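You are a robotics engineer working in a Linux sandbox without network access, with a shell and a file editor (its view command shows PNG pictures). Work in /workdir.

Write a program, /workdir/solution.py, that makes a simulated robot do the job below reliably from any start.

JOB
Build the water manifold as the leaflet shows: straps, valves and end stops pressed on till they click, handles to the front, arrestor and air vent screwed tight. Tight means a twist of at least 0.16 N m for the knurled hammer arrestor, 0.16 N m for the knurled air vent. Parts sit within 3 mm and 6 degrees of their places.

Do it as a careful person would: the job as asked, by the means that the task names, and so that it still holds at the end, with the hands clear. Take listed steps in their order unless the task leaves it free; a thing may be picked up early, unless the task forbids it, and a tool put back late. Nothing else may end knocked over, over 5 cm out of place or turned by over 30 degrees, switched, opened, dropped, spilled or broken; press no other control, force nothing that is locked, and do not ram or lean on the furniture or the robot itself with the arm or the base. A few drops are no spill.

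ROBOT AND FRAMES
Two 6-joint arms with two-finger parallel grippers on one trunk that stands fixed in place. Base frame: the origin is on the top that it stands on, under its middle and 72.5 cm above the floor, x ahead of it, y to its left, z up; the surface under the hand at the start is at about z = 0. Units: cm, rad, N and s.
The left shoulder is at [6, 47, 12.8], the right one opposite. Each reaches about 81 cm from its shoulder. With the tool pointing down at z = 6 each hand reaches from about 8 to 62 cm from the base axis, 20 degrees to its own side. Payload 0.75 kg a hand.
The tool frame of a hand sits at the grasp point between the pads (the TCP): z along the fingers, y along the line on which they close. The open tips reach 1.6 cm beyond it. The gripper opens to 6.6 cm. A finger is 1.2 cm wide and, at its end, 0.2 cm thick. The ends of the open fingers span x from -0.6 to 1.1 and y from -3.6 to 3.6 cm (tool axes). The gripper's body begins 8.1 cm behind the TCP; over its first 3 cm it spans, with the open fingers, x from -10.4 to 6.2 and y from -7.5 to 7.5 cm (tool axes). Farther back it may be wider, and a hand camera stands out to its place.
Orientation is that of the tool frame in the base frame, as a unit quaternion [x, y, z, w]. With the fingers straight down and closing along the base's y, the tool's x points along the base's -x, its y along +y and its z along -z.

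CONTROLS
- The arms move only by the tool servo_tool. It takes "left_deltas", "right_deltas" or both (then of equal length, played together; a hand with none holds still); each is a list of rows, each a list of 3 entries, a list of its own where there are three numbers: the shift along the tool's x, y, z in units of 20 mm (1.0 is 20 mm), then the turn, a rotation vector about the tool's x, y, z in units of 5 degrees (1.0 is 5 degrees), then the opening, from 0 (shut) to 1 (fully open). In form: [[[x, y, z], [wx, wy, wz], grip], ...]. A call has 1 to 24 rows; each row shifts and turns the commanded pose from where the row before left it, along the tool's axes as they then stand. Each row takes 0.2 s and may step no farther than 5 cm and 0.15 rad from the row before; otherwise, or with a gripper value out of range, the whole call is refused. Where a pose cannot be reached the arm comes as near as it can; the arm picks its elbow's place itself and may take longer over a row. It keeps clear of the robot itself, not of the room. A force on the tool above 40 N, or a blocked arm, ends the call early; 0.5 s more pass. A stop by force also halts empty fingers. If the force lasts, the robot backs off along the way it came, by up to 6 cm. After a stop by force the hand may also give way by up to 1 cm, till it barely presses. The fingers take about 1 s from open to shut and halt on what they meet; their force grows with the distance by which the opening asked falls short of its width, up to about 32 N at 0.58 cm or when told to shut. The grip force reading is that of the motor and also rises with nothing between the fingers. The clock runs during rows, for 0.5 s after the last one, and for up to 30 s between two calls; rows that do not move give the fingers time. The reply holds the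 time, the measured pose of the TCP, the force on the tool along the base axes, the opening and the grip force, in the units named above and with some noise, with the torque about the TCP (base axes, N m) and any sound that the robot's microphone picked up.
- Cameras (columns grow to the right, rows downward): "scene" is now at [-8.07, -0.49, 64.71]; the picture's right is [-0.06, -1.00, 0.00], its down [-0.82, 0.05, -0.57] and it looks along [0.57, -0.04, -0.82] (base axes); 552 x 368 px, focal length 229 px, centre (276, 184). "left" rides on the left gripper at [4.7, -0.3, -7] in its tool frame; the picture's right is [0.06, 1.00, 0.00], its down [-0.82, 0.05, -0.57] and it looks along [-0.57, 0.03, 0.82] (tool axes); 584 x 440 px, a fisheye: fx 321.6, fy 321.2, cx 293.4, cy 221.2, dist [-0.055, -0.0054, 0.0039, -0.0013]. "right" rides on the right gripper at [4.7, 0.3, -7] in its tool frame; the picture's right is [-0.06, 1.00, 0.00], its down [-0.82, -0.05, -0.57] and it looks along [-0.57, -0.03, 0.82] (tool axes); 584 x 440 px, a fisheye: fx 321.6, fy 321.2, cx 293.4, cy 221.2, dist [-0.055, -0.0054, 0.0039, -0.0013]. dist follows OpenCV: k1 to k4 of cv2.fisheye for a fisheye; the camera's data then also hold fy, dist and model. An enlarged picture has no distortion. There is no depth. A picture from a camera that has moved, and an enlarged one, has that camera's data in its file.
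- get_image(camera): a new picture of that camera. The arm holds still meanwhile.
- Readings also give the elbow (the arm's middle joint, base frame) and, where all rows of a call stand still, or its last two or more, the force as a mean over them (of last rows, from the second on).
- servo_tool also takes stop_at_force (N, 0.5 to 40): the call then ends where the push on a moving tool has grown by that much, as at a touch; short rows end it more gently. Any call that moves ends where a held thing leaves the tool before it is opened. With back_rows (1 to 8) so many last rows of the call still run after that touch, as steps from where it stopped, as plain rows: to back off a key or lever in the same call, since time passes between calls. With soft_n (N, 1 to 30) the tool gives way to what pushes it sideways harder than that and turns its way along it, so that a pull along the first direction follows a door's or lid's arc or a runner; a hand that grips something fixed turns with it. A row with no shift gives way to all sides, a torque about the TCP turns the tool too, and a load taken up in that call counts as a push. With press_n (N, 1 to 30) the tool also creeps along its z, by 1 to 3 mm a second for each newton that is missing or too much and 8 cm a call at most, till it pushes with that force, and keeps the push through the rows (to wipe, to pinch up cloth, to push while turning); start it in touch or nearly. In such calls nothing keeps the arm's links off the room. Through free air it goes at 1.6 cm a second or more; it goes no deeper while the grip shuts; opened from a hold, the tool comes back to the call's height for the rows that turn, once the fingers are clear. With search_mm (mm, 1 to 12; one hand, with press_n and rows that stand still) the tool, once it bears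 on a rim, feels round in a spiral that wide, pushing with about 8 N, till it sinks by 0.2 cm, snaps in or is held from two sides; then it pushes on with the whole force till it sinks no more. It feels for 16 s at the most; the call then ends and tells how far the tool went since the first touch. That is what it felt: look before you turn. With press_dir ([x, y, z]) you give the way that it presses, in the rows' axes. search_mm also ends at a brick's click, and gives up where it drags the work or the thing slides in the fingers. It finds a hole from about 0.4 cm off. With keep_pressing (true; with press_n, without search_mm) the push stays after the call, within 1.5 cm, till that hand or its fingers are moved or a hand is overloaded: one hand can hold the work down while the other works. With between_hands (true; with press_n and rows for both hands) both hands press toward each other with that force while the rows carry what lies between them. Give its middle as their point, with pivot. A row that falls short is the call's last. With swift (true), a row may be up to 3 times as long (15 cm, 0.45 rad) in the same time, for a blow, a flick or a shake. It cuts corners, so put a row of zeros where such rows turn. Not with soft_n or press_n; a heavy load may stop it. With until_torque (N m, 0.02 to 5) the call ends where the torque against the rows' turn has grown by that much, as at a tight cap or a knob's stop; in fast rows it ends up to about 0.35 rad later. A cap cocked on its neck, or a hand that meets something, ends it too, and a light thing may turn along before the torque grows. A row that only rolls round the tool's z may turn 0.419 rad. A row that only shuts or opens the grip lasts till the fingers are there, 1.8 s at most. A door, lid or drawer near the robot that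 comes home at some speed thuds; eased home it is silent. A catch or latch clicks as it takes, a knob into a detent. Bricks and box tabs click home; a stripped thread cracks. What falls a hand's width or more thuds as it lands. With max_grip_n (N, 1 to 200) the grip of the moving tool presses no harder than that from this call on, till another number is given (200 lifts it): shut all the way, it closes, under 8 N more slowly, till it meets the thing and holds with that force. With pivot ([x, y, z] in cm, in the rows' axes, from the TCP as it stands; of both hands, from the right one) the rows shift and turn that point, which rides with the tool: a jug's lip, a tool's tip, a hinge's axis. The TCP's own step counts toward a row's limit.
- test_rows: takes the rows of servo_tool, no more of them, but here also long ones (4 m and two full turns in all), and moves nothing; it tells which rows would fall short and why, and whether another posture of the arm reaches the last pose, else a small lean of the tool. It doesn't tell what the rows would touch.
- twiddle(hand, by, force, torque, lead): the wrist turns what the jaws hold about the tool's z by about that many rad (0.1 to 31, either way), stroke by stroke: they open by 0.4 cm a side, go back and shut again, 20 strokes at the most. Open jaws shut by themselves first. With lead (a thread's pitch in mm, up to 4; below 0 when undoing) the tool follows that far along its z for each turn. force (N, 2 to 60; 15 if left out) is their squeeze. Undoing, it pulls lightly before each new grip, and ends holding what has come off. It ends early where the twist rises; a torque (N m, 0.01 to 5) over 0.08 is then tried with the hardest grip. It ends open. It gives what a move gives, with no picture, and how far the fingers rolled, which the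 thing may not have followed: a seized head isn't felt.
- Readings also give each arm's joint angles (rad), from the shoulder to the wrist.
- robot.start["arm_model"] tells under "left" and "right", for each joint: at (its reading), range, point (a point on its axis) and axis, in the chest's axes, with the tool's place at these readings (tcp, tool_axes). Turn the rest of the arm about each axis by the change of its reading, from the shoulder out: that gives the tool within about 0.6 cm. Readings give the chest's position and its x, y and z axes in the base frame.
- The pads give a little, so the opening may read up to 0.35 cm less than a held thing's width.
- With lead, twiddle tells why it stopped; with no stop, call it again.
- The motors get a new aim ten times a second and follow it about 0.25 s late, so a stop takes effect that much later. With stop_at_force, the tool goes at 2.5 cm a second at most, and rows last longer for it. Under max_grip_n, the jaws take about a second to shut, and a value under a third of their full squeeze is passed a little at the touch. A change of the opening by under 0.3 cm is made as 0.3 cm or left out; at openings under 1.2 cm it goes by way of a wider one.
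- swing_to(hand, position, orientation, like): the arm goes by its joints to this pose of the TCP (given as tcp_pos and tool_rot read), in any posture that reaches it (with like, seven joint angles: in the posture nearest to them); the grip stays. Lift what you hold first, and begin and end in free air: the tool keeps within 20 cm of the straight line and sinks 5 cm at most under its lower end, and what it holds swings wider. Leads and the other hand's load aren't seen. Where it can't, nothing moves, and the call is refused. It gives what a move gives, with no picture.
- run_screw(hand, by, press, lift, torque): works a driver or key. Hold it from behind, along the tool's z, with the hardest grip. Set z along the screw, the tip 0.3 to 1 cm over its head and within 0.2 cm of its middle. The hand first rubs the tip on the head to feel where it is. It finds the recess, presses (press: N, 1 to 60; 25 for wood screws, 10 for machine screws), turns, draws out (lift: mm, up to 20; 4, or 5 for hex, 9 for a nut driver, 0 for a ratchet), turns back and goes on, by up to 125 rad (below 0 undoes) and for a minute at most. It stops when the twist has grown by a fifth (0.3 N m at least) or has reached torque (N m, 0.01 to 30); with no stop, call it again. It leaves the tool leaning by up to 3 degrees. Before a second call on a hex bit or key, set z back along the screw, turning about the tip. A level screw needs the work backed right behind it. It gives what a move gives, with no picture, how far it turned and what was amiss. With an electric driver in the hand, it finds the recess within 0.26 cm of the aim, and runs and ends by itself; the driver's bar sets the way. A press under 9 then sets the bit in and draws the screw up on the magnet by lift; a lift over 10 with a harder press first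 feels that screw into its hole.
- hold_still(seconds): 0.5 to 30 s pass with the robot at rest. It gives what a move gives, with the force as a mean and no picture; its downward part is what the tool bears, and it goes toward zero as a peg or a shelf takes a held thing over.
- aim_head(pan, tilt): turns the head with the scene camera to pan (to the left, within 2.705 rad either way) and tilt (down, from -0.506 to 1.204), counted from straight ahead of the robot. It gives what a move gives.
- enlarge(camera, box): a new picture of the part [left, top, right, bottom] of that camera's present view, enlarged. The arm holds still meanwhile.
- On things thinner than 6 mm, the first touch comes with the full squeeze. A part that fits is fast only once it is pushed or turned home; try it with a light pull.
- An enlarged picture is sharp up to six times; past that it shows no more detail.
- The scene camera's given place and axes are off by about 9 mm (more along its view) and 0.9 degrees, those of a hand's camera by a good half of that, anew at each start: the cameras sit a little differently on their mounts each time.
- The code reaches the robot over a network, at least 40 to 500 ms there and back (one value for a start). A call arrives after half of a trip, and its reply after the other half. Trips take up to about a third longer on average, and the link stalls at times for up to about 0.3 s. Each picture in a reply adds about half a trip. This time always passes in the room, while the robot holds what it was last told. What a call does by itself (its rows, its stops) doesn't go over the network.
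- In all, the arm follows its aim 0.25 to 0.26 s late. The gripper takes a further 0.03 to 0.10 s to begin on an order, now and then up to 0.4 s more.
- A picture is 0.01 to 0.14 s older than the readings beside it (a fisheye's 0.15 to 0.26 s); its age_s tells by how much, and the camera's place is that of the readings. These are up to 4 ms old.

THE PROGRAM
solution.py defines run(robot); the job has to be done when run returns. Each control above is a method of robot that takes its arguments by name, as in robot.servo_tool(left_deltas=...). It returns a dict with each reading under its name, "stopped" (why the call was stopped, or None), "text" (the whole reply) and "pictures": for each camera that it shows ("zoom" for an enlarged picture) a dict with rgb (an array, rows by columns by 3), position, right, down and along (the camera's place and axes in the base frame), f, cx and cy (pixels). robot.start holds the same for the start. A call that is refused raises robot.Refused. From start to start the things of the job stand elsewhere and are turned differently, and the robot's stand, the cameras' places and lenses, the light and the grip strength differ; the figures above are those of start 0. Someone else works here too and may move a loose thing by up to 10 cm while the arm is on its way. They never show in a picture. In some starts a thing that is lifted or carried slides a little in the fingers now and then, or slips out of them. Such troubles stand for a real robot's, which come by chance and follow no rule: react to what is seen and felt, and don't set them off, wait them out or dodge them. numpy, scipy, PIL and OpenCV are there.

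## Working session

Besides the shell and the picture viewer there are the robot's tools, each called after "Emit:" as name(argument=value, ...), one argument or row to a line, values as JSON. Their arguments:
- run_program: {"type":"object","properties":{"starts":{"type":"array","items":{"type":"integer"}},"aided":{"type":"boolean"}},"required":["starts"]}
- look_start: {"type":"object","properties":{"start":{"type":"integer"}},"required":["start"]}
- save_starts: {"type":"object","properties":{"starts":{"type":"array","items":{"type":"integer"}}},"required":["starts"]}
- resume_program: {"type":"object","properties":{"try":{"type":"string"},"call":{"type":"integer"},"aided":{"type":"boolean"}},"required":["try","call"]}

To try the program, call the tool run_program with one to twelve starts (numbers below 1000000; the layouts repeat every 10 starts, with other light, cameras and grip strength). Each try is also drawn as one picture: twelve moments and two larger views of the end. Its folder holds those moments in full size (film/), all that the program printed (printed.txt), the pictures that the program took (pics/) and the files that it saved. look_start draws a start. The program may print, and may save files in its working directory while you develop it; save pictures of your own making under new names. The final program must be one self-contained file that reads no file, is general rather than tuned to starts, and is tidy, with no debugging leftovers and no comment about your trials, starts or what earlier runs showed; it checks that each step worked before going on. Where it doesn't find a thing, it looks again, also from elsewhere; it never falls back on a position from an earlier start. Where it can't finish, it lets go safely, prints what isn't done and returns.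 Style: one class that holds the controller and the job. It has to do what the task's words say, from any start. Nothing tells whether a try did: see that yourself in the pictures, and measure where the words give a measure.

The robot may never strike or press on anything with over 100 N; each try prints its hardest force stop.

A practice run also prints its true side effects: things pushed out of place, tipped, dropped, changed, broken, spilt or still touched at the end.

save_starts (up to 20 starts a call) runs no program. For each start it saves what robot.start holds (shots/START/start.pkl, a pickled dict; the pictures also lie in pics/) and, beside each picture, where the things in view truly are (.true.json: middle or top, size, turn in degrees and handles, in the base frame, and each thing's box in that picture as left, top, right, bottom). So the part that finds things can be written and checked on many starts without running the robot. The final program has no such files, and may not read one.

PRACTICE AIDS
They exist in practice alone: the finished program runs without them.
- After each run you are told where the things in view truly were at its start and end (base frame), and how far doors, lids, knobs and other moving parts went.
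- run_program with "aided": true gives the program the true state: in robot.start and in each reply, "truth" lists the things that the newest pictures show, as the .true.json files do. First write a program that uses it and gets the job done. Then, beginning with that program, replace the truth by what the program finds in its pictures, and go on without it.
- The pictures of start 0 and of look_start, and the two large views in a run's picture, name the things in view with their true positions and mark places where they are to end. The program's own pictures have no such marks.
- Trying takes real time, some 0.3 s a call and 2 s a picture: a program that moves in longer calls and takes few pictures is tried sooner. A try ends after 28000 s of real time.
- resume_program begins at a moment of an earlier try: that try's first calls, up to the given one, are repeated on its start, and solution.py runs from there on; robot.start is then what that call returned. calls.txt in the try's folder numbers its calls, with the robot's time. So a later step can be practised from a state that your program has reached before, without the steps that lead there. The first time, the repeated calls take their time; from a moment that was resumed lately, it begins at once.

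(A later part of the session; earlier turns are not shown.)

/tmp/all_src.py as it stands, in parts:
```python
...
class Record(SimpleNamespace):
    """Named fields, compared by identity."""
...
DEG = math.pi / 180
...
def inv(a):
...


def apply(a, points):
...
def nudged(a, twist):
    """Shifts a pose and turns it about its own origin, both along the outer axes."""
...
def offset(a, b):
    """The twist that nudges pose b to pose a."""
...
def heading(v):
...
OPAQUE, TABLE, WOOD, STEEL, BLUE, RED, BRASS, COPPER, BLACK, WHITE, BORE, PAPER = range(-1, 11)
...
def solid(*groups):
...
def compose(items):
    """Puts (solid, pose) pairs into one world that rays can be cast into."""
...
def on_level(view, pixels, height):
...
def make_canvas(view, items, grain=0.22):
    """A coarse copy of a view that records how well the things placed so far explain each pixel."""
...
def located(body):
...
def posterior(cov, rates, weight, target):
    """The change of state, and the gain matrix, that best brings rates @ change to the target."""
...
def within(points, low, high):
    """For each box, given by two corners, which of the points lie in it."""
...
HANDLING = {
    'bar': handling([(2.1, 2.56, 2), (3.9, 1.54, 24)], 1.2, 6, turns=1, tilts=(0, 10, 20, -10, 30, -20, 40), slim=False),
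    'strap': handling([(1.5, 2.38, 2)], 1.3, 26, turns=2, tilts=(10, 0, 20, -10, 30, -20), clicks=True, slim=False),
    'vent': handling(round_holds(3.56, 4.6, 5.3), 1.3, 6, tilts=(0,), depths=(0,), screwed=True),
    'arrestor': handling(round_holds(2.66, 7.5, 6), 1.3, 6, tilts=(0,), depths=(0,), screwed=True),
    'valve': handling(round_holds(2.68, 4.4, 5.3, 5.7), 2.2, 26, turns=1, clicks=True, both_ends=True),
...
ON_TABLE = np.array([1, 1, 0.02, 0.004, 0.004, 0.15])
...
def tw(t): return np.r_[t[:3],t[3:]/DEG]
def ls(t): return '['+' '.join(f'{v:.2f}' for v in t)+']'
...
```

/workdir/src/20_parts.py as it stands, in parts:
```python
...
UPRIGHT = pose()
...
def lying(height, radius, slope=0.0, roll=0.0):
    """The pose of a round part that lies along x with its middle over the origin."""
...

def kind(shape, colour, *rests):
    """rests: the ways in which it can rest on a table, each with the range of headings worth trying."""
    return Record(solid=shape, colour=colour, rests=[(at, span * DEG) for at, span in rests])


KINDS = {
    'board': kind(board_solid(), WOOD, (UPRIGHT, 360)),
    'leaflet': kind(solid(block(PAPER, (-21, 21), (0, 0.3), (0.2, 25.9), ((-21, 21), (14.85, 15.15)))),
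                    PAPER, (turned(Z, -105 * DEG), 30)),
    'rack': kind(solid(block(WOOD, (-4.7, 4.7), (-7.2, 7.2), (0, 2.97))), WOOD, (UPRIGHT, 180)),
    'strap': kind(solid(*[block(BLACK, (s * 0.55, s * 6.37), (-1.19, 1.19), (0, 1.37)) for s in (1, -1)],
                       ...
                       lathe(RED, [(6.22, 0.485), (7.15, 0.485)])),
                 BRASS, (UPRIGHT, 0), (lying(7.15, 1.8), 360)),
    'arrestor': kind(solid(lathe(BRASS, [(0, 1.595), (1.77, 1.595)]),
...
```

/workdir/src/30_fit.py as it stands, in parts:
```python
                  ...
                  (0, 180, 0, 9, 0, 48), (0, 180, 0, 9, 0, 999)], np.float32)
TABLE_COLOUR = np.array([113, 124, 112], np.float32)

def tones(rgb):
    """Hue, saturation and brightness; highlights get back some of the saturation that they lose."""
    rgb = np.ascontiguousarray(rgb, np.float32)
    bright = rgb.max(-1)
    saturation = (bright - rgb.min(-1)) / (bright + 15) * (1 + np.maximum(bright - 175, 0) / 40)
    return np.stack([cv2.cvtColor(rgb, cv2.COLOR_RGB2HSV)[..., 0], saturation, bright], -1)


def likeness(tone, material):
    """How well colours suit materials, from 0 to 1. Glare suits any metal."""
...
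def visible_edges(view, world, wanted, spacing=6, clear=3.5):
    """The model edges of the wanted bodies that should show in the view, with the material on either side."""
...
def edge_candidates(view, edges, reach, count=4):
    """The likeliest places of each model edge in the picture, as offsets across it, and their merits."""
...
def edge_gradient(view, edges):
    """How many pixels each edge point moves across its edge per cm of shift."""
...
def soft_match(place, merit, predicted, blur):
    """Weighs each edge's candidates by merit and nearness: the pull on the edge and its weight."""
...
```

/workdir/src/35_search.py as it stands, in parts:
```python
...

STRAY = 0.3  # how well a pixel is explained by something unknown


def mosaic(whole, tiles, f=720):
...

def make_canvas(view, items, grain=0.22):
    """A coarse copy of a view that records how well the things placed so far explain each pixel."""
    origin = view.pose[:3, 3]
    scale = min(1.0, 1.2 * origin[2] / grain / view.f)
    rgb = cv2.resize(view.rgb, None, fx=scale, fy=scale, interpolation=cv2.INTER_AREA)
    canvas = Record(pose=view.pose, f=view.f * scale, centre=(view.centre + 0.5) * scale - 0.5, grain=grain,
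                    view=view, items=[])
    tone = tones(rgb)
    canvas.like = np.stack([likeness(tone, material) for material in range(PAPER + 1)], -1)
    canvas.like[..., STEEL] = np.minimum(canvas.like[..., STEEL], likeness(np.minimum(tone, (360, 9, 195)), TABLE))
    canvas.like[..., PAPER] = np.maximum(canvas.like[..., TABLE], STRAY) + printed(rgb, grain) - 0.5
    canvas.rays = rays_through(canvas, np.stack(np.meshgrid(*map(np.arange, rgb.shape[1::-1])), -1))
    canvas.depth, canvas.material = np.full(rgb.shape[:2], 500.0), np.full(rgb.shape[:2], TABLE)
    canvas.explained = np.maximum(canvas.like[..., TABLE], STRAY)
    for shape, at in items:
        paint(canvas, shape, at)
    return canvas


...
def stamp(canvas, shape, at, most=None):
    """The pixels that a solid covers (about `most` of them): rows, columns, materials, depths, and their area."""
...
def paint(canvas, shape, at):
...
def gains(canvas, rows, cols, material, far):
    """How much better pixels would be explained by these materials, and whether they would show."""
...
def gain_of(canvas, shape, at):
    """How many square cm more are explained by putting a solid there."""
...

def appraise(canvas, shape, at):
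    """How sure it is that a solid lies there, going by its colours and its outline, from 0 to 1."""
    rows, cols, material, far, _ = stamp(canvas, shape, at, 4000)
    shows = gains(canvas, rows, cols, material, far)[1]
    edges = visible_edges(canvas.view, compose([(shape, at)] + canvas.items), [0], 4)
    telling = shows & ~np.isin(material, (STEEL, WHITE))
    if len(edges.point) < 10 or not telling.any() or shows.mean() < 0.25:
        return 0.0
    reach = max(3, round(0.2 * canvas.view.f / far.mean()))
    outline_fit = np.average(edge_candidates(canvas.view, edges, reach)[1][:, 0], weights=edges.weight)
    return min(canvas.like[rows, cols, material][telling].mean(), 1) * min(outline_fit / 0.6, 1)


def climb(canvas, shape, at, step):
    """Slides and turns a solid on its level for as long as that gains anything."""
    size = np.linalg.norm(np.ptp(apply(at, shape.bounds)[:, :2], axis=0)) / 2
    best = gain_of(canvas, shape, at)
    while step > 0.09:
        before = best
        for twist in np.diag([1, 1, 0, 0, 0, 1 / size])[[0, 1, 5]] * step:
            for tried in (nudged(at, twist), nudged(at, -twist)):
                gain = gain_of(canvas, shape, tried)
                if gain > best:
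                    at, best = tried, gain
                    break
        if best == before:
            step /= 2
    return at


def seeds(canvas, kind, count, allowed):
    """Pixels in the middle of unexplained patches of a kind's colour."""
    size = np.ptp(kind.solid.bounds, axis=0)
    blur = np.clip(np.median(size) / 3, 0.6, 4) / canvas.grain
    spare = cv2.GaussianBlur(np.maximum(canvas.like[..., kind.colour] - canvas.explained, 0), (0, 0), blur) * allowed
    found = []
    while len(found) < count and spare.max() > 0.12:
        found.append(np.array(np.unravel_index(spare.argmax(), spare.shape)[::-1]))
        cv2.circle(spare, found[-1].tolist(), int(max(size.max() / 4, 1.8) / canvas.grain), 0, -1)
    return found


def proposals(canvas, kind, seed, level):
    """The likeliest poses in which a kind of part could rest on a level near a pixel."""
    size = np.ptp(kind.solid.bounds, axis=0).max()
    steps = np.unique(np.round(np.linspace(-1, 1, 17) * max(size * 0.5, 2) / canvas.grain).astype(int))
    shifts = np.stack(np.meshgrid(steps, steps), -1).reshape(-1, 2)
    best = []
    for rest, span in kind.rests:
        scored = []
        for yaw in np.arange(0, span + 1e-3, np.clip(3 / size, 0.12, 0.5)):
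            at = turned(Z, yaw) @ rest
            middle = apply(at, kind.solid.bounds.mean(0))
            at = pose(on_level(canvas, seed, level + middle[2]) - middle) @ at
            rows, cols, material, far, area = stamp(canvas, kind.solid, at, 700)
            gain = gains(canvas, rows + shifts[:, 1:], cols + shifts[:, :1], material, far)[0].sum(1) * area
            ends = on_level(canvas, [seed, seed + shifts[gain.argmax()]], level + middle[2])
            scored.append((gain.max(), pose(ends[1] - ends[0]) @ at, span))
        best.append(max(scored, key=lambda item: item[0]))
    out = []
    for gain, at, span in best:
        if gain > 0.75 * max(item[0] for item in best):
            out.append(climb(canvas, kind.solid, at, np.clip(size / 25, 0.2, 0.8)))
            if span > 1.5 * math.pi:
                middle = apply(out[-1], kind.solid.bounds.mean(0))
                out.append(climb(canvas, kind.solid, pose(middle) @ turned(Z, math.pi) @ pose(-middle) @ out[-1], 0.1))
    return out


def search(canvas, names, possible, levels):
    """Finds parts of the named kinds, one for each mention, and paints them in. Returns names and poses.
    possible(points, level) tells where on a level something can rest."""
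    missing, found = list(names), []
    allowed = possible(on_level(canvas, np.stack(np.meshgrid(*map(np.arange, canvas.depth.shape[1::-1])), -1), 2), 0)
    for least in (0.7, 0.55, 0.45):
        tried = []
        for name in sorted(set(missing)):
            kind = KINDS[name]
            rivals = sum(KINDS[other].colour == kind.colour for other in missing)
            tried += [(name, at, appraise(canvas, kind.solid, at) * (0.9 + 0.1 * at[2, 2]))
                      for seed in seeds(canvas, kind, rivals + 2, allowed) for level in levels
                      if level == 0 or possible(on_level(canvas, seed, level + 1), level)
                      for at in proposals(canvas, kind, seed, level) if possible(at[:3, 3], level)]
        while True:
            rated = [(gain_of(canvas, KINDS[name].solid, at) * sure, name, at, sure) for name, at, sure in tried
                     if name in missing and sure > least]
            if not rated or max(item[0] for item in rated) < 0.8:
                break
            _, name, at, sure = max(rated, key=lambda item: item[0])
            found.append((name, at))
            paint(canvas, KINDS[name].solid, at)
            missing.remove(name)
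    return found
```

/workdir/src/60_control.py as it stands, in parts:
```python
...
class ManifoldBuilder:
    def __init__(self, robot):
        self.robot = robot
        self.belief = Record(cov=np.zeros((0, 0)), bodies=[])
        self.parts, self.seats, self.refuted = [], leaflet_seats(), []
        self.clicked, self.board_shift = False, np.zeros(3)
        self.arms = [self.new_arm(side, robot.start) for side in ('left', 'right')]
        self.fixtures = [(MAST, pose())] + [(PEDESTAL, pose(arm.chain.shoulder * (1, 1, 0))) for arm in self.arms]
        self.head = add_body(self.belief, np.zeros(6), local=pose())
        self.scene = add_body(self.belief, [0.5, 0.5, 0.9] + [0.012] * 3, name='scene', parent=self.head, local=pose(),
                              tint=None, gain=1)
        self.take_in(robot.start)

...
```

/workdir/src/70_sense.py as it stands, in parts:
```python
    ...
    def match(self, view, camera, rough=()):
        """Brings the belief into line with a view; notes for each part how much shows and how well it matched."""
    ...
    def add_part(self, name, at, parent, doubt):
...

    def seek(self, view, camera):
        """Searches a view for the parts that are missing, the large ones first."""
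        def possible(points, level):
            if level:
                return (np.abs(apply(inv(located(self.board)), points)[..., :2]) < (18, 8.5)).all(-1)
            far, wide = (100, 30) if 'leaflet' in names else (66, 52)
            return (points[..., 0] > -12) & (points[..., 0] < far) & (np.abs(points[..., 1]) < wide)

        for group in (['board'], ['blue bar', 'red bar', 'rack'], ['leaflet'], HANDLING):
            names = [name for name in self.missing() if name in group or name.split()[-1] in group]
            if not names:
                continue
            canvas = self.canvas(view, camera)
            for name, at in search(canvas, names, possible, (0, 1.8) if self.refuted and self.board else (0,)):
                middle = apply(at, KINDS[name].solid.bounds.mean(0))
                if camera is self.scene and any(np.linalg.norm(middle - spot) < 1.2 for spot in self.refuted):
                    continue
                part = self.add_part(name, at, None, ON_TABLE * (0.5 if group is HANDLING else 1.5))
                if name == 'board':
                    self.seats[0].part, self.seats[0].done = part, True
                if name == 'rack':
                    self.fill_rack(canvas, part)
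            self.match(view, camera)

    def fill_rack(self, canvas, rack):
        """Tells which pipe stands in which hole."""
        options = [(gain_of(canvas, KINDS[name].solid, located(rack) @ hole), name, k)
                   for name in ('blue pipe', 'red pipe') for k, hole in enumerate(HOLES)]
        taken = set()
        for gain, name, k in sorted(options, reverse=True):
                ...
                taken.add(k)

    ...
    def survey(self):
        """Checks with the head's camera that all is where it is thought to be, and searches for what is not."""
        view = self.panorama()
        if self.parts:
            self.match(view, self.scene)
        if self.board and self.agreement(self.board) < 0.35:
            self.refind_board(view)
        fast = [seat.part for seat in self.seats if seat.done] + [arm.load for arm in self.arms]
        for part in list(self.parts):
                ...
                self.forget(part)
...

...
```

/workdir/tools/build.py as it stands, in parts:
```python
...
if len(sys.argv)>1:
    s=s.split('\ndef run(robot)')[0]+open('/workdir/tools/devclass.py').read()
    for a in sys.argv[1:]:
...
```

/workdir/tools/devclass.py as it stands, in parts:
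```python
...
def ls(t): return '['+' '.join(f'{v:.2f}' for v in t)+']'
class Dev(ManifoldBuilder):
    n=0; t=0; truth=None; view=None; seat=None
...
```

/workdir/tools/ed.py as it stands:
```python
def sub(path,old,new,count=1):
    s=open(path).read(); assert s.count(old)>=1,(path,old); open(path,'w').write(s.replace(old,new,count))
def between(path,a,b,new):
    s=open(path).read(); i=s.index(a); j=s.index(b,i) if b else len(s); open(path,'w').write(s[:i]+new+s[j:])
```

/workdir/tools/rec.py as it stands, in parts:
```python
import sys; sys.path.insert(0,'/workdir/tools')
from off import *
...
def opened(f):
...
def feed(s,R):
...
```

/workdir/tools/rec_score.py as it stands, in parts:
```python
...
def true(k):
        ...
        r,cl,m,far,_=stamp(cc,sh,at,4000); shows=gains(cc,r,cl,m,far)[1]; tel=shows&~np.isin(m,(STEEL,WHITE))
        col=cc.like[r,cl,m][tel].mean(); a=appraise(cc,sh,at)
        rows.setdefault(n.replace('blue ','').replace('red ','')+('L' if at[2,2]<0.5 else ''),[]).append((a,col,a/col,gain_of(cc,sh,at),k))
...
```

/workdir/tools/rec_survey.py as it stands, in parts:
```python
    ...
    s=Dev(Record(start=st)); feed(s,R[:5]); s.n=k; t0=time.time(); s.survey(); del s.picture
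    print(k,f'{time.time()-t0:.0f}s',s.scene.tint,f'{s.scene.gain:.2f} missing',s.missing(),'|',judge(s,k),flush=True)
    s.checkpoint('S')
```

View /tmp/a.png

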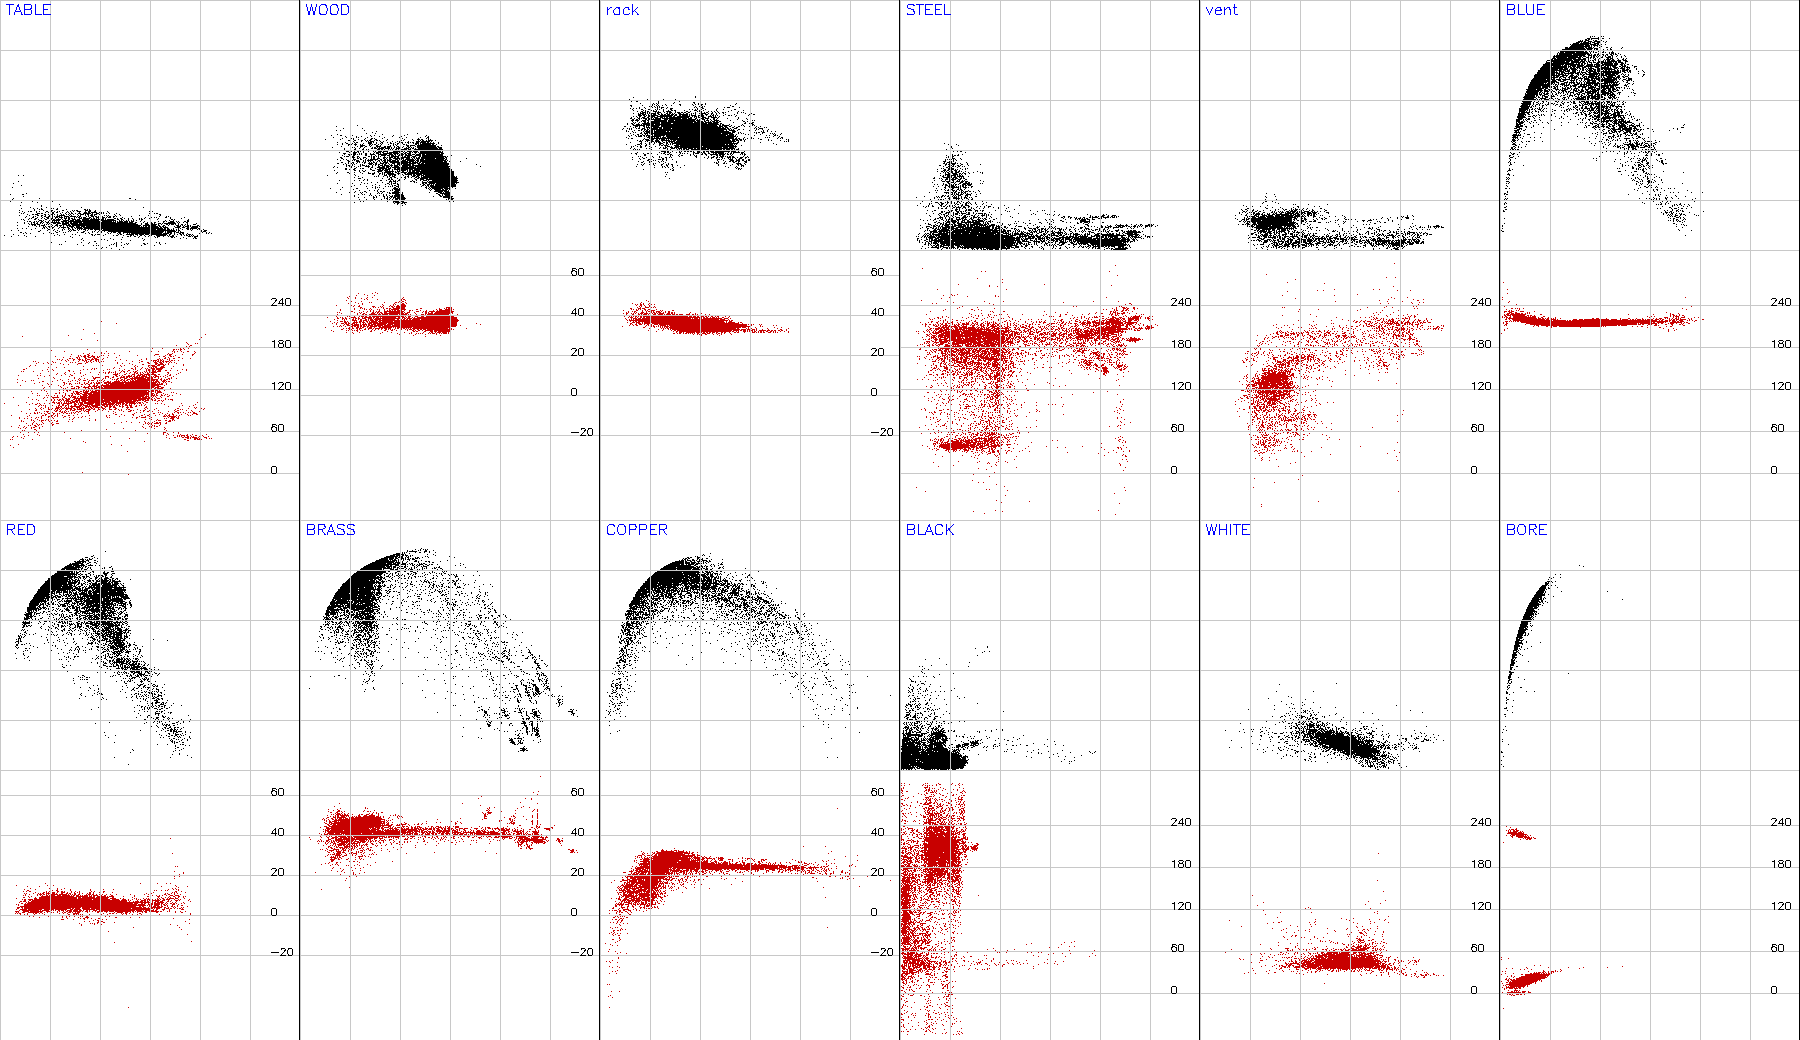

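```bash
cd /workdir && cat > /tmp/e.py <<'E'
import sys; sys.path.insert(0,'/workdir/tools')
from ed import *
between('src/30_fit.py','LOOKS = ','TABLE_COLOUR =','''LOOKS = np.array([(0, 180, 0, 0.19, 70, 999), (38, 8, 0.21, 0.56, 30, 205), (0, 180, 0, 0.2, 35, 999),
                  (216, 14, 0.3, 9, 12, 999), (4, 8, 0.3, 9, 15, 999), (43, 9, 0.53, 9, 22, 999),
                  (21, 10, 0.5, 9, 18, 999), (0, 180, 0, 0.2, 0, 65), (0, 180, 0, 0.24, 95, 999),
                  (0, 180, 0, 9, 0, 48), (0, 180, 0, 9, 0, 999)], np.float32)
''')
sub('src/30_fit.py',"""    saturation = (bright - rgb.min(-1)) / (bright + 15) * (1 + np.maximum(bright - 175, 0) / 40)
""","""    saturation = (bright - rgb.min(-1)) / (bright + 15)
    saturation += np.maximum(saturation - 0.11, 0) * np.maximum(bright - 170, 0) / 22
""")
sub('src/35_search.py',"""    canvas.like[..., STEEL] = np.minimum(canvas.like[..., STEEL], likeness(np.minimum(tone, (360, 9, 195)), TABLE))
""","""    around = cv2.medianBlur(np.minimum(tone[..., 2], 255).astype(np.uint8), 41)
    tint = cv2.GaussianBlur(rgb / (rgb[..., 1:2] + 1) * TABLE_COLOUR[1] / TABLE_COLOUR, (0, 0), 1)
    shade = np.clip((1.065 - tint[..., [0, 2]].mean(2)) / 0.03, 0, 1) * (tone[..., 1] < 0.2) * (tone[..., 2] > 28)
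    canvas.like[..., TABLE] = np.maximum(canvas.like[..., TABLE], shade) * np.clip(7 - 4.5 * tone[..., 2] / (around + 1.0), 0, 1)
""")
between('src/35_search.py','def appraise','def climb','''def appraise(canvas, shape, at):
    """Slides and turns a solid on its level till its outline fits. Returns that pose and how sure it is, 0 to 1."""
    rows, cols, material, far, _ = stamp(canvas, shape, at, 4000)
    shows = gains(canvas, rows, cols, material, far)[1]
    telling = shows & ~np.isin(material, (STEEL, WHITE))
    if not telling.any() or shows.mean() < 0.25:
        return at, 0.0
    colours = canvas.like[rows, cols, material][telling].mean()
    edges = visible_edges(canvas.view, compose([(shape, at)] + canvas.items), [0], 4)
    if len(edges.point) < 10 or colours < 0.3:
        return at, 0.0
    gradient, pixels_per_cm = edge_gradient(canvas.view, edges), canvas.view.f / far.mean()
    rates = np.c_[gradient[:, :2], np.cross(edges.point - at[:3, 3], gradient)[:, 2]]
    place, merit = edge_candidates(canvas.view, edges, round(0.6 * pixels_per_cm))
    change = np.zeros(3)
    for blur in np.geomspace(0.3 * pixels_per_cm, 1.5, 6):
        pull, weight = soft_match(place, merit, rates @ change, blur)
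        change = posterior(np.diag([0.2, 0.2, 0.02]), rates, weight * edges.weight / blur ** 2, pull + rates @ change)[0]
    fit = np.average(soft_match(place, merit, rates @ change, 1.5)[1], weights=edges.weight)
    return nudged(at, np.r_[change[:2], 0, 0, 0, change[2]]), min(colours / 0.75, 1) * min(fit / 0.72, 1)


def overlaps(shape, at, items):
    """Whether a good part of a solid would lie inside others."""
    core = apply(at, 0.7 * shape.skin + 0.3 * shape.bounds.mean(0))
    return any(within(apply(inv(there), core), other.bounds[0], other.bounds[7]).mean() > 0.12 for other, there in items)


''')
between('src/35_search.py','def seeds','def proposals','''def seeds(canvas, kind, count, allowed):
    """Pixels in the middle of unexplained patches of a kind's colours."""
    size = np.ptp(kind.solid.bounds, axis=0)
    blur = (np.clip(np.median(size) / 3, 0.6, 4) if size.max() > 12 else 0.6) / canvas.grain
    spare = np.maximum(canvas.like[..., kind.colours].max(2) - canvas.explained, 0)
    spare, found = cv2.GaussianBlur(spare, (0, 0), blur) * allowed, []
    while len(found) < count and spare.max() > 0.12:
        found.append(np.array(np.unravel_index(spare.argmax(), spare.shape)[::-1]))
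        cv2.circle(spare, found[-1].tolist(), int(max(size.max() / 4, 2.2) / canvas.grain), 0, -1)
    return found


''')
between('src/35_search.py','def search',None,'''def search(canvas, names, possible, levels, standing):
    """Finds parts of the named kinds, one for each mention, and paints them in. Returns names and poses.
    possible(points, level) tells where on a level something can rest; standing are the solids known to be there."""
    missing, found, known = list(names), [], {}
    allowed = possible(on_level(canvas, np.stack(np.meshgrid(*map(np.arange, canvas.depth.shape[1::-1])), -1), 2), 0)
    for least in (0.88, 0.78, 0.68):
        for name in sorted(set(missing)):
            kind = KINDS[name]
            rivals = sum(KINDS[other].colours[0] == kind.colours[0] for other in missing)
            for seed, level in itertools.product(seeds(canvas, kind, rivals + 3, allowed), levels):
                if (name, level, *seed) not in known and (level == 0 or possible(on_level(canvas, seed, level + 1), level)):
                    known[(name, level, *seed)] = [
                        (name, *appraise(canvas, kind.solid, at)) for at in proposals(canvas, kind, seed, level)
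                        if possible(at[:3, 3], level)]
        while True:
            taken = standing + [(KINDS[name].solid, at) for name, at in found]
            rated = [(gain_of(canvas, KINDS[name].solid, at) * sure ** 2, name, at)
                     for name, at, sure in itertools.chain(*known.values())
                     if name in missing and sure > least and not overlaps(KINDS[name].solid, at, taken)]
            if not rated or max(item[0] for item in rated) < 0.6:
                break
            _, name, at = max(rated, key=lambda item: item[0])
            found.append((name, at))
            paint(canvas, KINDS[name].solid, at)
            missing.remove(name)
    return found
''')
s=open('src/20_parts.py').read()
s=s.replace('''def kind(shape, colour, *rests):''','''def kind(shape, colours, *rests):''').replace("colour=colour, rests","colours=np.atleast_1d(colours), rests")
s=s.replace("""                 BRASS, (UPRIGHT, 0), (lying(7.15""","""                 [BRASS, RED], (UPRIGHT, 0), (lying(7.15""")
open('src/20_parts.py','w').write(s)
between('src/70_sense.py','    def seek','    def fill_rack','''    def seek(self, view, camera):
        """Searches a view for the parts that are missing, the large ones first."""
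        def possible(points, level):
            if level:
                return (np.abs(apply(inv(located(self.board)), points)[..., :2]) < (18, 8.5)).all(-1)
            depth = min(66, located(self.board)[0, 3] + 38) if self.board else 66
            far, wide = (100, 30) if 'leaflet' in names else (depth, 52)
            return (points[..., 0] > -12) & (points[..., 0] < far) & (np.abs(points[..., 1]) < wide)

        for group in (['board'], ['blue bar', 'red bar', 'rack'], ['leaflet'], HANDLING):
            names = [name for name in self.missing() if name in group or name.split()[-1] in group]
            if not names:
                continue
            canvas, known = self.canvas(view, camera), list(self.parts)
            standing = [(part.solid, located(part)) for part in known if part.name not in ('board', 'leaflet')]
            for name, at in search(canvas, names, possible, (0, 1.8) if self.refuted and self.board else (0,), standing):
                middle = apply(at, KINDS[name].solid.bounds.mean(0))
                if camera is self.scene and any(np.linalg.norm(middle - spot) < 1.2 for spot in self.refuted):
                    continue
                part = self.add_part(name, at, None, ON_TABLE * (0.5 if group is HANDLING else 1.5))
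                if name == 'board':
                    self.seats[0].part, self.seats[0].done = part, True
                if name == 'rack':
                    self.fill_rack(canvas, part)
            self.match(view, camera)

''')
E
python3 /tmp/e.py; cd tools; export OMP_NUM_THREADS=1; python3 - <<'E'
import re
s=open('rec_score.py').read()
s=s.replace("a=appraise(cc,sh,at)","a=appraise(cc,sh,at)[1]").replace("a/col,","a/min(col/0.75,1),")
open('rec_score.py','w').write(s)
E
python3 rec_score.py
```

```text
board 20 median [  1.     0.98   1.   330.87] min gain 162.05 11.0
     (11: 1.00=0.94*1.00 g162.0) (103: 1.00=0.97*1.00 g330.9) (14: 1.00=0.97*1.00 g322.8) (16: 1.00=0.97*1.00 g301.9) (12: 1.00=0.97*1.00 g312.0) (102: 1.00=0.97*1.00 g321.4)
bar 40 median [ 0.97  0.95  0.97 80.52] min gain 61.42 14.0
     (11: 0.83=0.95*0.83 g80.6) (13: 0.85=0.97*0.85 g82.6) (15: 0.85=0.97*0.85 g84.9) (105: 0.87=0.96*0.87 g84.8) (14: 0.87=0.97*0.87 g82.9) (103: 0.89=0.97*0.89 g82.2)
rack 20 median [ 0.82  0.68  0.9  52.85] min gain 44.67 101.0
     (106: 0.75=0.65*0.86 g47.2) (13: 0.75=0.66*0.85 g47.7) (11: 0.76=0.66*0.87 g48.2) (16: 0.77=0.67*0.86 g47.9) (108: 0.77=0.67*0.86 g50.9) (103: 0.78=0.66*0.88 g48.1)
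strap 40 median [ 1.    0.99  1.   23.47] min gain 9.26 18.0
     (18: 1.00=0.87*1.00 g9.3) (12: 1.00=0.93*1.00 g10.1) (102: 1.00=0.94*1.00 g19.2) (7: 1.00=0.95*1.00 g21.6) (15: 1.00=0.95*1.00 g15.5) (108: 1.00=0.96*1.00 g25.8)
arrestor 18 median [ 1.    0.91  1.   16.68] min gain 7.86 12.0
     (11: 1.00=0.86*1.00 g16.8) (10: 1.00=0.87*1.00 g15.7) (16: 1.00=0.89*1.00 g16.7) (109: 1.00=0.89*1.00 g14.3) (101: 1.00=0.89*1.00 g17.3) (14: 1.00=0.90*1.00 g16.0)
valve 106 median [1.   0.82 1.   7.07] min gain 2.27 19.0
     (19: 0.72=0.54*1.00 g2.3) (109: 0.80=0.60*1.00 g3.7) (102: 0.95=0.71*1.00 g6.0) (102: 0.96=0.72*1.00 g6.0) (16: 0.96=0.72*1.00 g5.0) (19: 0.97=0.73*1.00 g6.0)
end stop 40 median [1.   0.79 1.   4.9 ] min gain 1.25 11.0
     (103: 0.40=0.45*0.67 g1.5) (13: 0.43=0.48*0.67 g1.9) (11: 0.59=0.49*0.90 g1.2) (11: 0.65=0.51*0.95 g1.6) (16: 0.81=0.61*1.00 g2.8) (104: 0.83=0.64*0.97 g4.4)
vent 18 median [0.99 0.74 1.   3.06] min gain 0.2 105.0
     (15: 0.56=0.47*0.88 g0.2) (105: 0.56=0.47*0.90 g0.2) (12: 0.87=0.65*1.00 g5.3) (109: 0.94=0.71*1.00 g3.5) (18: 0.96=0.72*1.00 g2.3) (102: 0.96=0.72*1.00 g6.1)
valveL 14 median [ 1.    0.9   1.   12.36] min gain 10.22 16.0
     (109: 0.87=0.92*0.87 g17.3) (19: 0.90=0.92*0.90 g16.1) (108: 0.93=0.92*0.93 g12.3) (11: 0.94=0.90*0.94 g11.5) (18: 0.95=0.92*0.95 g12.2) (104: 1.00=0.88*1.00 g12.2)
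ventL 2 median [1.   0.81 1.   5.25] min gain 4.84 11.0
     (11: 1.00=0.76*1.00 g4.8) (101: 1.00=0.85*1.00 g5.7)
arrestorL 2 median [ 1.    0.85  1.   19.55] min gain 19.41 7.0
     (7: 1.00=0.84*1.00 g19.4) (17: 1.00=0.87*1.00 g19.7)
```

```bash
cd /workdir && cat > /tmp/e.py <<'E'
import sys; sys.path.insert(0,'/workdir/tools')
from ed import *
between('src/35_search.py','def search',None,'''def search(canvas, names, possible, levels, standing):
    """Finds parts of the named kinds, one for each mention, and paints them in. Returns names and poses.
    possible(points, level) tells where on a level something can rest; standing are the solids known to be there."""
    missing, found, before = list(names), [], -1
    allowed = possible(on_level(canvas, np.stack(np.meshgrid(*map(np.arange, canvas.depth.shape[1::-1])), -1), 2), 0)
    while len(found) > before:
        before, tried = len(found), []
        for name, level in itertools.product(sorted(set(missing)), levels):
            kind = KINDS[name]
            rivals = sum(KINDS[other].colours[0] == kind.colours[0] for other in missing)
            tried += [(name, *appraise(canvas, kind.solid, at)) for seed in seeds(canvas, kind, rivals + 3, allowed)
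                      if level == 0 or possible(on_level(canvas, seed, level + 1), level)
                      for at in proposals(canvas, kind, seed, level) if possible(at[:3, 3], level)]
        least = None
        while True:
            taken = standing + [(KINDS[name].solid, at) for name, at in found]
            rated = [(gain_of(canvas, KINDS[name].solid, at) * sure ** 2, sure, name, at) for name, at, sure in tried
                     if name in missing and sure > SURE and not overlaps(KINDS[name].solid, at, taken)]
            rated = [item for item in rated if item[0] > 0.6]
            least = least or max((item[1] for item in rated), default=1) - 0.14
            rated = [item for item in rated if item[1] > least]
            if not rated:
                break
            name, at = max(rated, key=lambda item: item[0])[2:]
            found.append((name, at))
            paint(canvas, KINDS[name].solid, at)
            missing.remove(name)
    return found
''')
sub('src/35_search.py',"something unknown\n","something unknown\nSURE = 0.66  # the least that counts as a find\n")
sub('tools/devclass.py',"class Dev(ManifoldBuilder):","class Dev(ManifoldBuilder):")
E
python3 /tmp/e.py; cd tools; export OMP_NUM_THREADS=1; (python3 rec_survey.py 0 > /tmp/s0.txt 2>&1 &  python3 rec_survey.py 1 > /tmp/s1.txt 2>&1; wait); cat /tmp/s0.txt /tmp/s1.txt
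```

```text
100 18s [0.99 1.   0.81] 0.97 missing [] | 
102 16s [0.91 1.   0.91] 0.95 missing [] | 
104 18s [0.93 1.   0.85] 1.01 missing [] | WRONG blue valve[25.09 22.03] d1.2 a0 y131 38/0.76
106 19s [0.92 1.   0.87] 1.10 missing [] | 
108 19s [0.97 1.   0.89] 1.10 missing [] | 
10 19s [0.89 1.   0.9 ] 0.89 missing [] | 
12 18s [0.93 1.   0.93] 0.99 missing [] | 
14 19s [0.91 1.   0.91] 1.00 missing [] | 
16 18s [0.97 1.   0.91] 0.92 missing [] | 
18 25s [0.9  1.   0.89] 1.02 missing [] | WRONG red valve[28.37 26.75] d46.2 a0 y128 35/0.72 ; WRONG blue valve[12.66 -17.09] d46.1 a0 y152 48/0.61
101 18s [0.9  1.   0.88] 0.89 missing [] | WRONG blue valve[27.41 21.51] d1.2 a0 y128 38/0.72
103 17s [0.89 1.   0.93] 1.00 missing [] | 
105 20s [0.94 1.   0.9 ] 1.12 missing [] | 
7 20s [0.93 1.   0.92] 0.90 missing [] | WRONG blue valve[18.69 16.61] d1.3 a0 y151 47/0.59
109 21s [0.95 1.   0.85] 0.97 missing ['board', 'vent', 'blue valve', 'rack'] | WRONG red pipe[10.05 -4.30] d31.3 a90 y3 40/0.74 ; WRONG blue pipe[24.96 -4.41] d25.1 a90 y3 38/0.75 ; WRONG blue pipe[26.13 26.90] d2.3 a0 y87 31/0.59
11 18s [0.95 1.   0.92] 0.84 missing ['end stop', 'end stop'] | WRONG red valve[25.66 -29.29] d1.0 a0 y116 36/0.79
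13 22s [0.9  1.   0.87] 0.98 missing [] | 
15 25s [0.88 1.   0.88] 1.22 missing ['vent', 'rack'] | WRONG red pipe[59.12 29.89] d7.5 a90 y60 26/0.76 ; WRONG blue pipe[54.07 35.80] d5.4 a90 y54 21/0.78 ; WRONG red pipe[53.55 30.40] d5.2 a90 y58 25/0.60 ; WRONG blue pipe[46.08 29.87] d3.0 a0 y84 29/0.52 ; WRONG blue pipe[59.95 35.44] d7.9 a90 y57 24/0.72 ; WRONG blue pipe[48.51 36.27] d5.4 a90 y52 29/0.66
17 23s [0.93 1.   0.92] 0.93 missing [] | 
19 22s [0.91 1.   0.9 ] 0.99 missing [] | 
```

```bash
cd /workdir/tools && cat > rec_dbg.py <<'E'
from rec_score import *
k=int(sys.argv[1]); name=sys.argv[2]; v,P,H=true(k)
big=[(KINDS[n].solid,at) for n,at in P if n in('board','blue bar','red bar','rack','leaflet') or 'pipe' in n]
c=make_canvas(v,H+(big if name not in('board','rack') else big[:1] if name=='rack' else []))
print([ (n,ls(at[:3,3]),round(heading(at[:3,0])/DEG), round(gain_of(c,KINDS[n].solid,at),1)) for n,at in P if n==name])
pts=on_level(c,np.stack(np.meshgrid(*map(np.arange,c.depth.shape[1::-1])),-1),2); al=(pts[...,0]>-12)&(pts[...,0]<60)&(np.abs(pts[...,1])<52)
kind_=KINDS[name]
for sd in seeds(c,kind_,int(sys.argv[3]),al):
    for at in proposals(c,kind_,sd,0):
        a2,su=appraise(c,kind_.solid,at)
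        print(sd,ls(on_level(c,sd,2)),'->',ls(at[:3,3]),round(heading(at[:3,0])/DEG),round(at[2,2]),f'g{gain_of(c,kind_.solid,at):.1f}',ls(tw(offset(a2,at))[[0,1,5]]),f'sure {su:.2f} g{gain_of(c,kind_.solid,a2):.1f}')
im=np.hstack([np.clip(c.explained,0,1),np.maximum(c.like[...,kind_.colours].max(2)-c.explained,0)]); cv2.imwrite('/tmp/a.png',cv2.resize((im*255).astype(np.uint8),None,fx=1.1,fy=1.1))
E
export OMP_NUM_THREADS=1; python3 rec_dbg.py 104 'blue valve' 9 | head -30;  python3 rec_dbg.py 109 board 4; python3 rec_dbg.py 15 rack 4
```

```text
[('blue valve', '[12.70 19.62 1.35]', 163, np.float64(12.2)), ('blue valve', '[7.88 31.18 -0.00]', -79, np.float64(10.3)), ('blue valve', '[23.85 21.90 0.00]', -116, np.float64(7.4)), ('blue valve', '[11.37 14.39 -0.00]', -119, np.float64(5.4))]
[230 288] [13.33 22.04 2.00] -> [12.69 19.61 1.35] 162 0 g12.0 [0.00 0.01 0.73] sure 1.00 g12.2
[230 288] [13.33 22.04 2.00] -> [14.71 25.24 1.35] -20 0 g6.0 [-0.24 0.14 3.30] sure 0.63 g6.8
[220 286] [13.74 23.99 2.00] -> [13.45 19.46 1.35] 176 0 g8.4 [-0.71 0.01 -11.67] sure 0.84 g11.4
[220 286] [13.74 23.99 2.00] -> [14.32 25.45 1.35] -14 0 g6.5 [0.12 -0.07 -2.60] sure 0.62 g6.9
[177 318] [7.72 30.72 2.00] -> [7.84 31.11 0.00] -79 1 g9.9 [0.04 0.07 -0.52] sure 1.00 g10.3
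[177 318] [7.72 30.72 2.00] -> [7.87 31.12 0.00] 143 1 g7.0 [0.00 0.05 0.80] sure 0.96 g7.2
[513 295] [11.69 -30.33 2.00] -> [11.96 -30.77 0.00] 31 1 g7.6 [0.08 -0.05 -0.80] sure 0.93 g7.6
[513 295] [11.69 -30.33 2.00] -> [11.96 -30.87 0.00] -144 1 g5.1 [0.08 0.06 -1.11] sure 0.56 g5.1
[240 240] [23.47 21.62 2.00] -> [23.78 21.92 -0.00] -114 1 g7.4 [0.08 -0.02 -2.18] sure 1.00 g7.4
[240 240] [23.47 21.62 2.00] -> [23.08 22.12 -0.00] 71 1 g-0.9 [0.77 -0.06 2.45] sure 0.32 g2.4
[272 301] [10.79 13.91 2.00] -> [11.34 14.46 0.00] -117 1 g5.2 [0.02 -0.06 -2.29] sure 1.00 g5.4
[272 301] [10.79 13.91 2.00] -> [11.36 14.41 0.00] 80 1 g2.0 [0.00 -0.01 2.08] sure 0.68 g2.0
[485 239] [23.32 -27.46 2.00] -> [24.36 -28.13 0.00] 46 1 g1.0 [0.05 -0.09 0.19] sure 0.44 g1.1
[485 239] [23.32 -27.46 2.00] -> [25.03 -28.70 0.00] -132 1 g-3.9 [0.00 0.00 0.00] sure 0.00 g-3.9
[437 292] [12.34 -16.49 2.00] -> [12.51 -16.90 0.00] -110 1 g3.3 [0.09 -0.05 -0.20] sure 0.65 g3.4
[437 292] [12.34 -16.49 2.00] -> [12.57 -16.89 0.00] 70 1 g2.8 [0.03 -0.06 -0.96] sure 0.69 g2.7
[('board', '[16.92 -5.02 0.02]', -90, np.float64(359.3))]
[412 331] [16.19 0.49 2.00] -> [16.93 -5.05 0.00] -90 1 g358.2 [-0.02 0.03 -0.14] sure 1.00 g357.5
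[412 331] [16.19 0.49 2.00] -> [16.93 -5.05 0.00] 90 1 g335.3 [-0.02 0.02 -0.14] sure 0.90 g333.7
[470 331] [16.31 -10.56 2.00] -> [16.92 -5.00 0.00] -90 1 g358.2 [-0.01 -0.03 -0.42] sure 1.00 g357.5
[470 331] [16.31 -10.56 2.00] -> [17.02 -5.00 0.00] 90 1 g333.0 [-0.11 -0.03 -0.42] sure 0.89 g334.2
[503 354] [11.83 -16.37 2.00] -> [16.81 -4.95 0.00] -90 1 g358.1 [0.09 -0.07 -0.10] sure 1.00 g357.8
[503 354] [11.83 -16.37 2.00] -> [16.81 -4.95 0.00] 90 1 g334.6 [0.09 -0.07 -0.10] sure 0.90 g334.5
[379 354] [11.62 6.47 2.00] -> [17.01 -4.98 0.00] -91 1 g357.3 [-0.10 -0.05 1.01] sure 1.00 g357.5
[379 354] [11.62 6.47 2.00] -> [17.01 -4.98 0.00] 89 1 g330.6 [-0.11 -0.05 1.01] sure 0.89 g334.5
[('rack', '[48.76 29.07 -0.00]', 84, np.float64(60.1))]
[577 536] [-11.93 -18.72 2.00] -> [-14.17 -19.80 -0.00] 89 1 g192.1 [-0.04 -0.20 1.61] sure 0.20 g189.4
[557 536] [-11.92 -15.70 2.00] -> [-14.23 -19.64 -0.00] 88 1 g191.0 [-0.15 -0.28 1.54] sure 0.17 g189.6
[541 535] [-11.79 -13.30 2.00] -> [-14.11 -20.19 -0.00] 93 1 g191.4 [0.05 -0.17 1.46] sure 0.32 g189.3
[567 523] [-10.25 -17.46 2.00] -> [-14.24 -19.50 -0.00] 105 1 g186.6 [0.19 0.01 0.45] sure 0.20 g185.8
```

View /tmp/a.png

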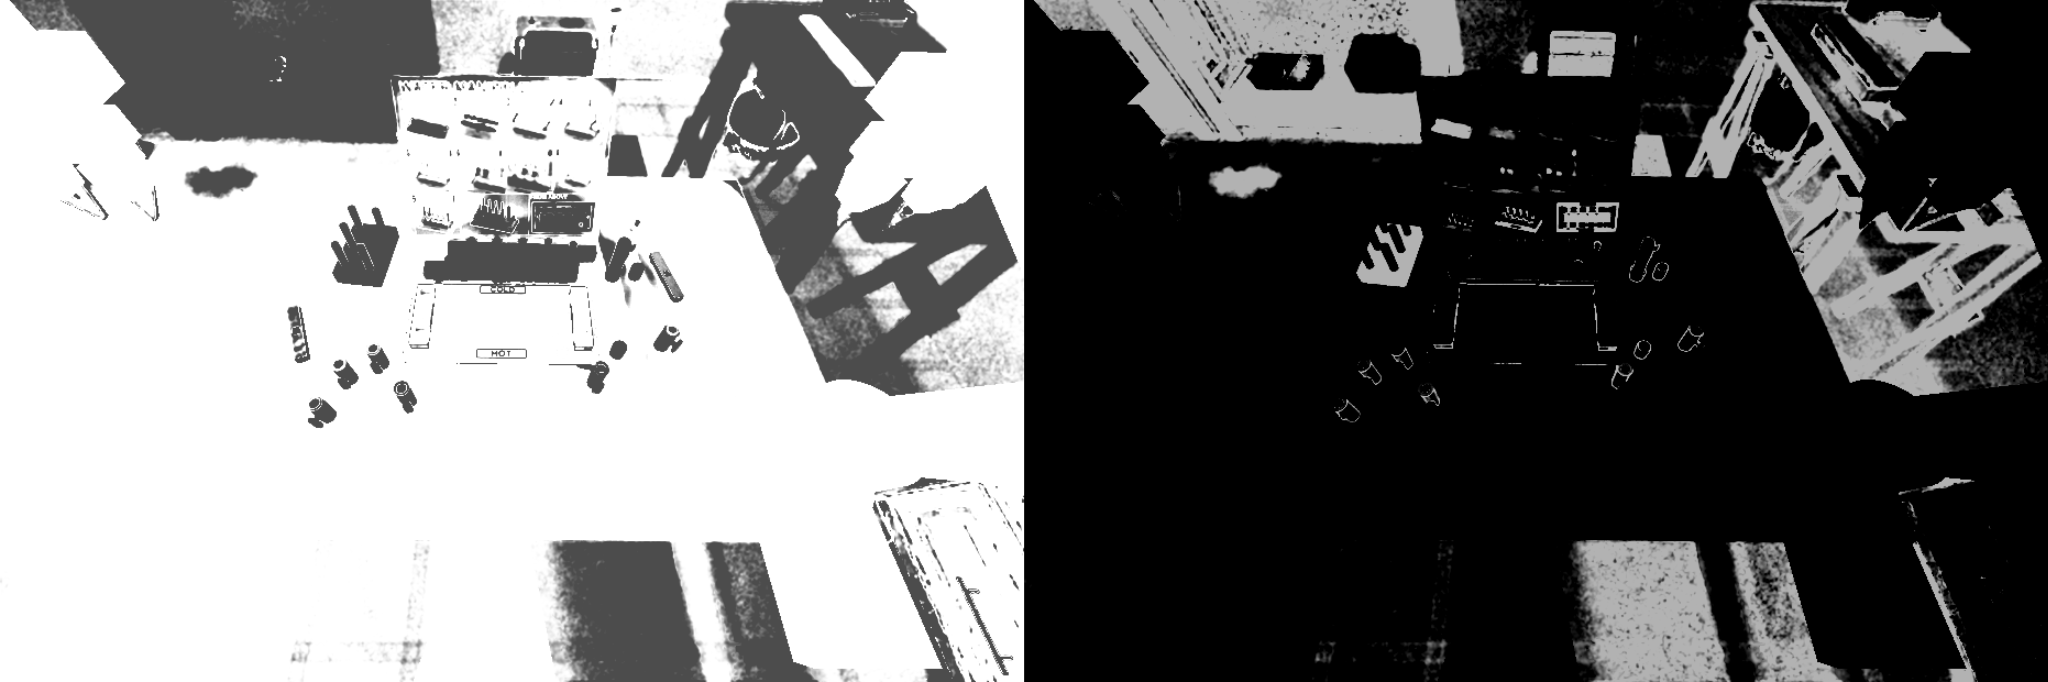

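```bash
cd /workdir && cat > /tmp/e.py <<'E'
import sys; sys.path.insert(0,'/workdir/tools')
from ed import *
sub('src/35_search.py','''def make_canvas''','''def table_top(view):
    """The least and greatest x and y at which a view shows the table's colour."""
    rgb = cv2.blur(view.rgb, (6, 6))[::6, ::6]
    alike = np.abs(rgb / (rgb[..., 1:2] + 0.1) - TABLE_COLOUR / TABLE_COLOUR[1]).max(2) < 0.05
    rows, cols = np.nonzero(cv2.morphologyEx((alike & (rgb[..., 1] > 55)).astype(np.uint8), cv2.MORPH_OPEN, np.ones((5, 5))))
    return np.percentile(on_level(view, np.c_[cols, rows] * 6, 0)[:, :2], (0.1, 99.9), axis=0)


def make_canvas''')
sub('src/70_sense.py','''            depth = min(66, located(self.board)[0, 3] + 38) if self.board else 66
            far, wide = (100, 30) if 'leaflet' in names else (depth, 52)
            return (points[..., 0] > -12) & (points[..., 0] < far) & (np.abs(points[..., 1]) < wide)
''','''            low, high = self.area if 'leaflet' not in names else ((0, -30), (100, 30))
            return ((points[..., :2] > low) & (points[..., :2] < high)).all(-1)
''')
sub('src/70_sense.py','''        if self.parts:
            self.match(view, self.scene)
''','''        if self.parts:
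            self.match(view, self.scene)
        else:
            self.area = np.clip(table_top(view) + [[1], [-1]], [(-12, -52), (50, 40)], [(0, -40), (66, 52)])
''')
sub('src/60_control.py',"self.clicked, self.board_shift = False, np.zeros(3)","self.clicked, self.board_shift, self.area = False, np.zeros(3), None")
sub('tools/rec_survey.py',"s.scene.tint,","s.area.ravel().round(),")
E
python3 /tmp/e.py; cd tools; export OMP_NUM_THREADS=1; cat > /tmp/d.py <<'E'
import sys; sys.path.insert(0,'/workdir/tools')
import off
from rec import *
o=off.appraise
def ap(c,sh,at):
    a,su=o(c,sh,at); n=[k for k,v in KINDS.items() if v.solid is sh][0]
    if np.linalg.norm(at[:2,3]-(24.5,22))<3: print(n,ls(a[:3,3]),round(heading(a[:3,0])/DEG),round(a[2,2]),f'{su:.2f} g{gain_of(c,sh,a):.1f}')
    return a,su
off.appraise=ap
k,st,R=opened('/workdir/runs/028_start104/rec.pkl'); s=Dev(Record(start=st)); feed(s,R[:5]); s.n=k; s.survey()
print([(p.name,ls(located(p)[:3,3]),round(heading(located(p)[:3,0])/DEG)) for p in s.parts if p.name in('rack','blue valve')], table_top(s.view))
E
python3 /tmp/d.py
```

```text
blue valve [24.49 21.75 0.00] 113 1 1.00 g5.2
blue valve [24.85 21.99 0.00] -59 1 0.20 g0.8
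end stop [24.58 21.80 0.00] 0 1 0.96 g4.5
end stop [25.01 20.56 1.35] 117 0 0.74 g4.0
end stop [23.77 23.10 1.35] -60 0 0.81 g4.0
red valve [24.49 21.75 0.00] 113 1 1.00 g5.2
red valve [24.87 22.00 0.00] -59 1 0.23 g0.6
vent [23.53 21.52 1.80] -167 0 0.25 g0.4
vent [23.56 22.22 1.80] -39 0 0.54 g3.3
[('rack', '[42.22 21.26 -0.00]', 87), ('blue valve', '[13.34 19.50 1.35]', 163), ('blue valve', '[8.55 31.07 -0.00]', -79), ('blue valve', '[12.00 14.28 -0.00]', -119), ('blue valve', '[24.50 21.76 -0.00]', 113)] [[ -9.93 -64.72]
 [ 72.01  54.08]]
```

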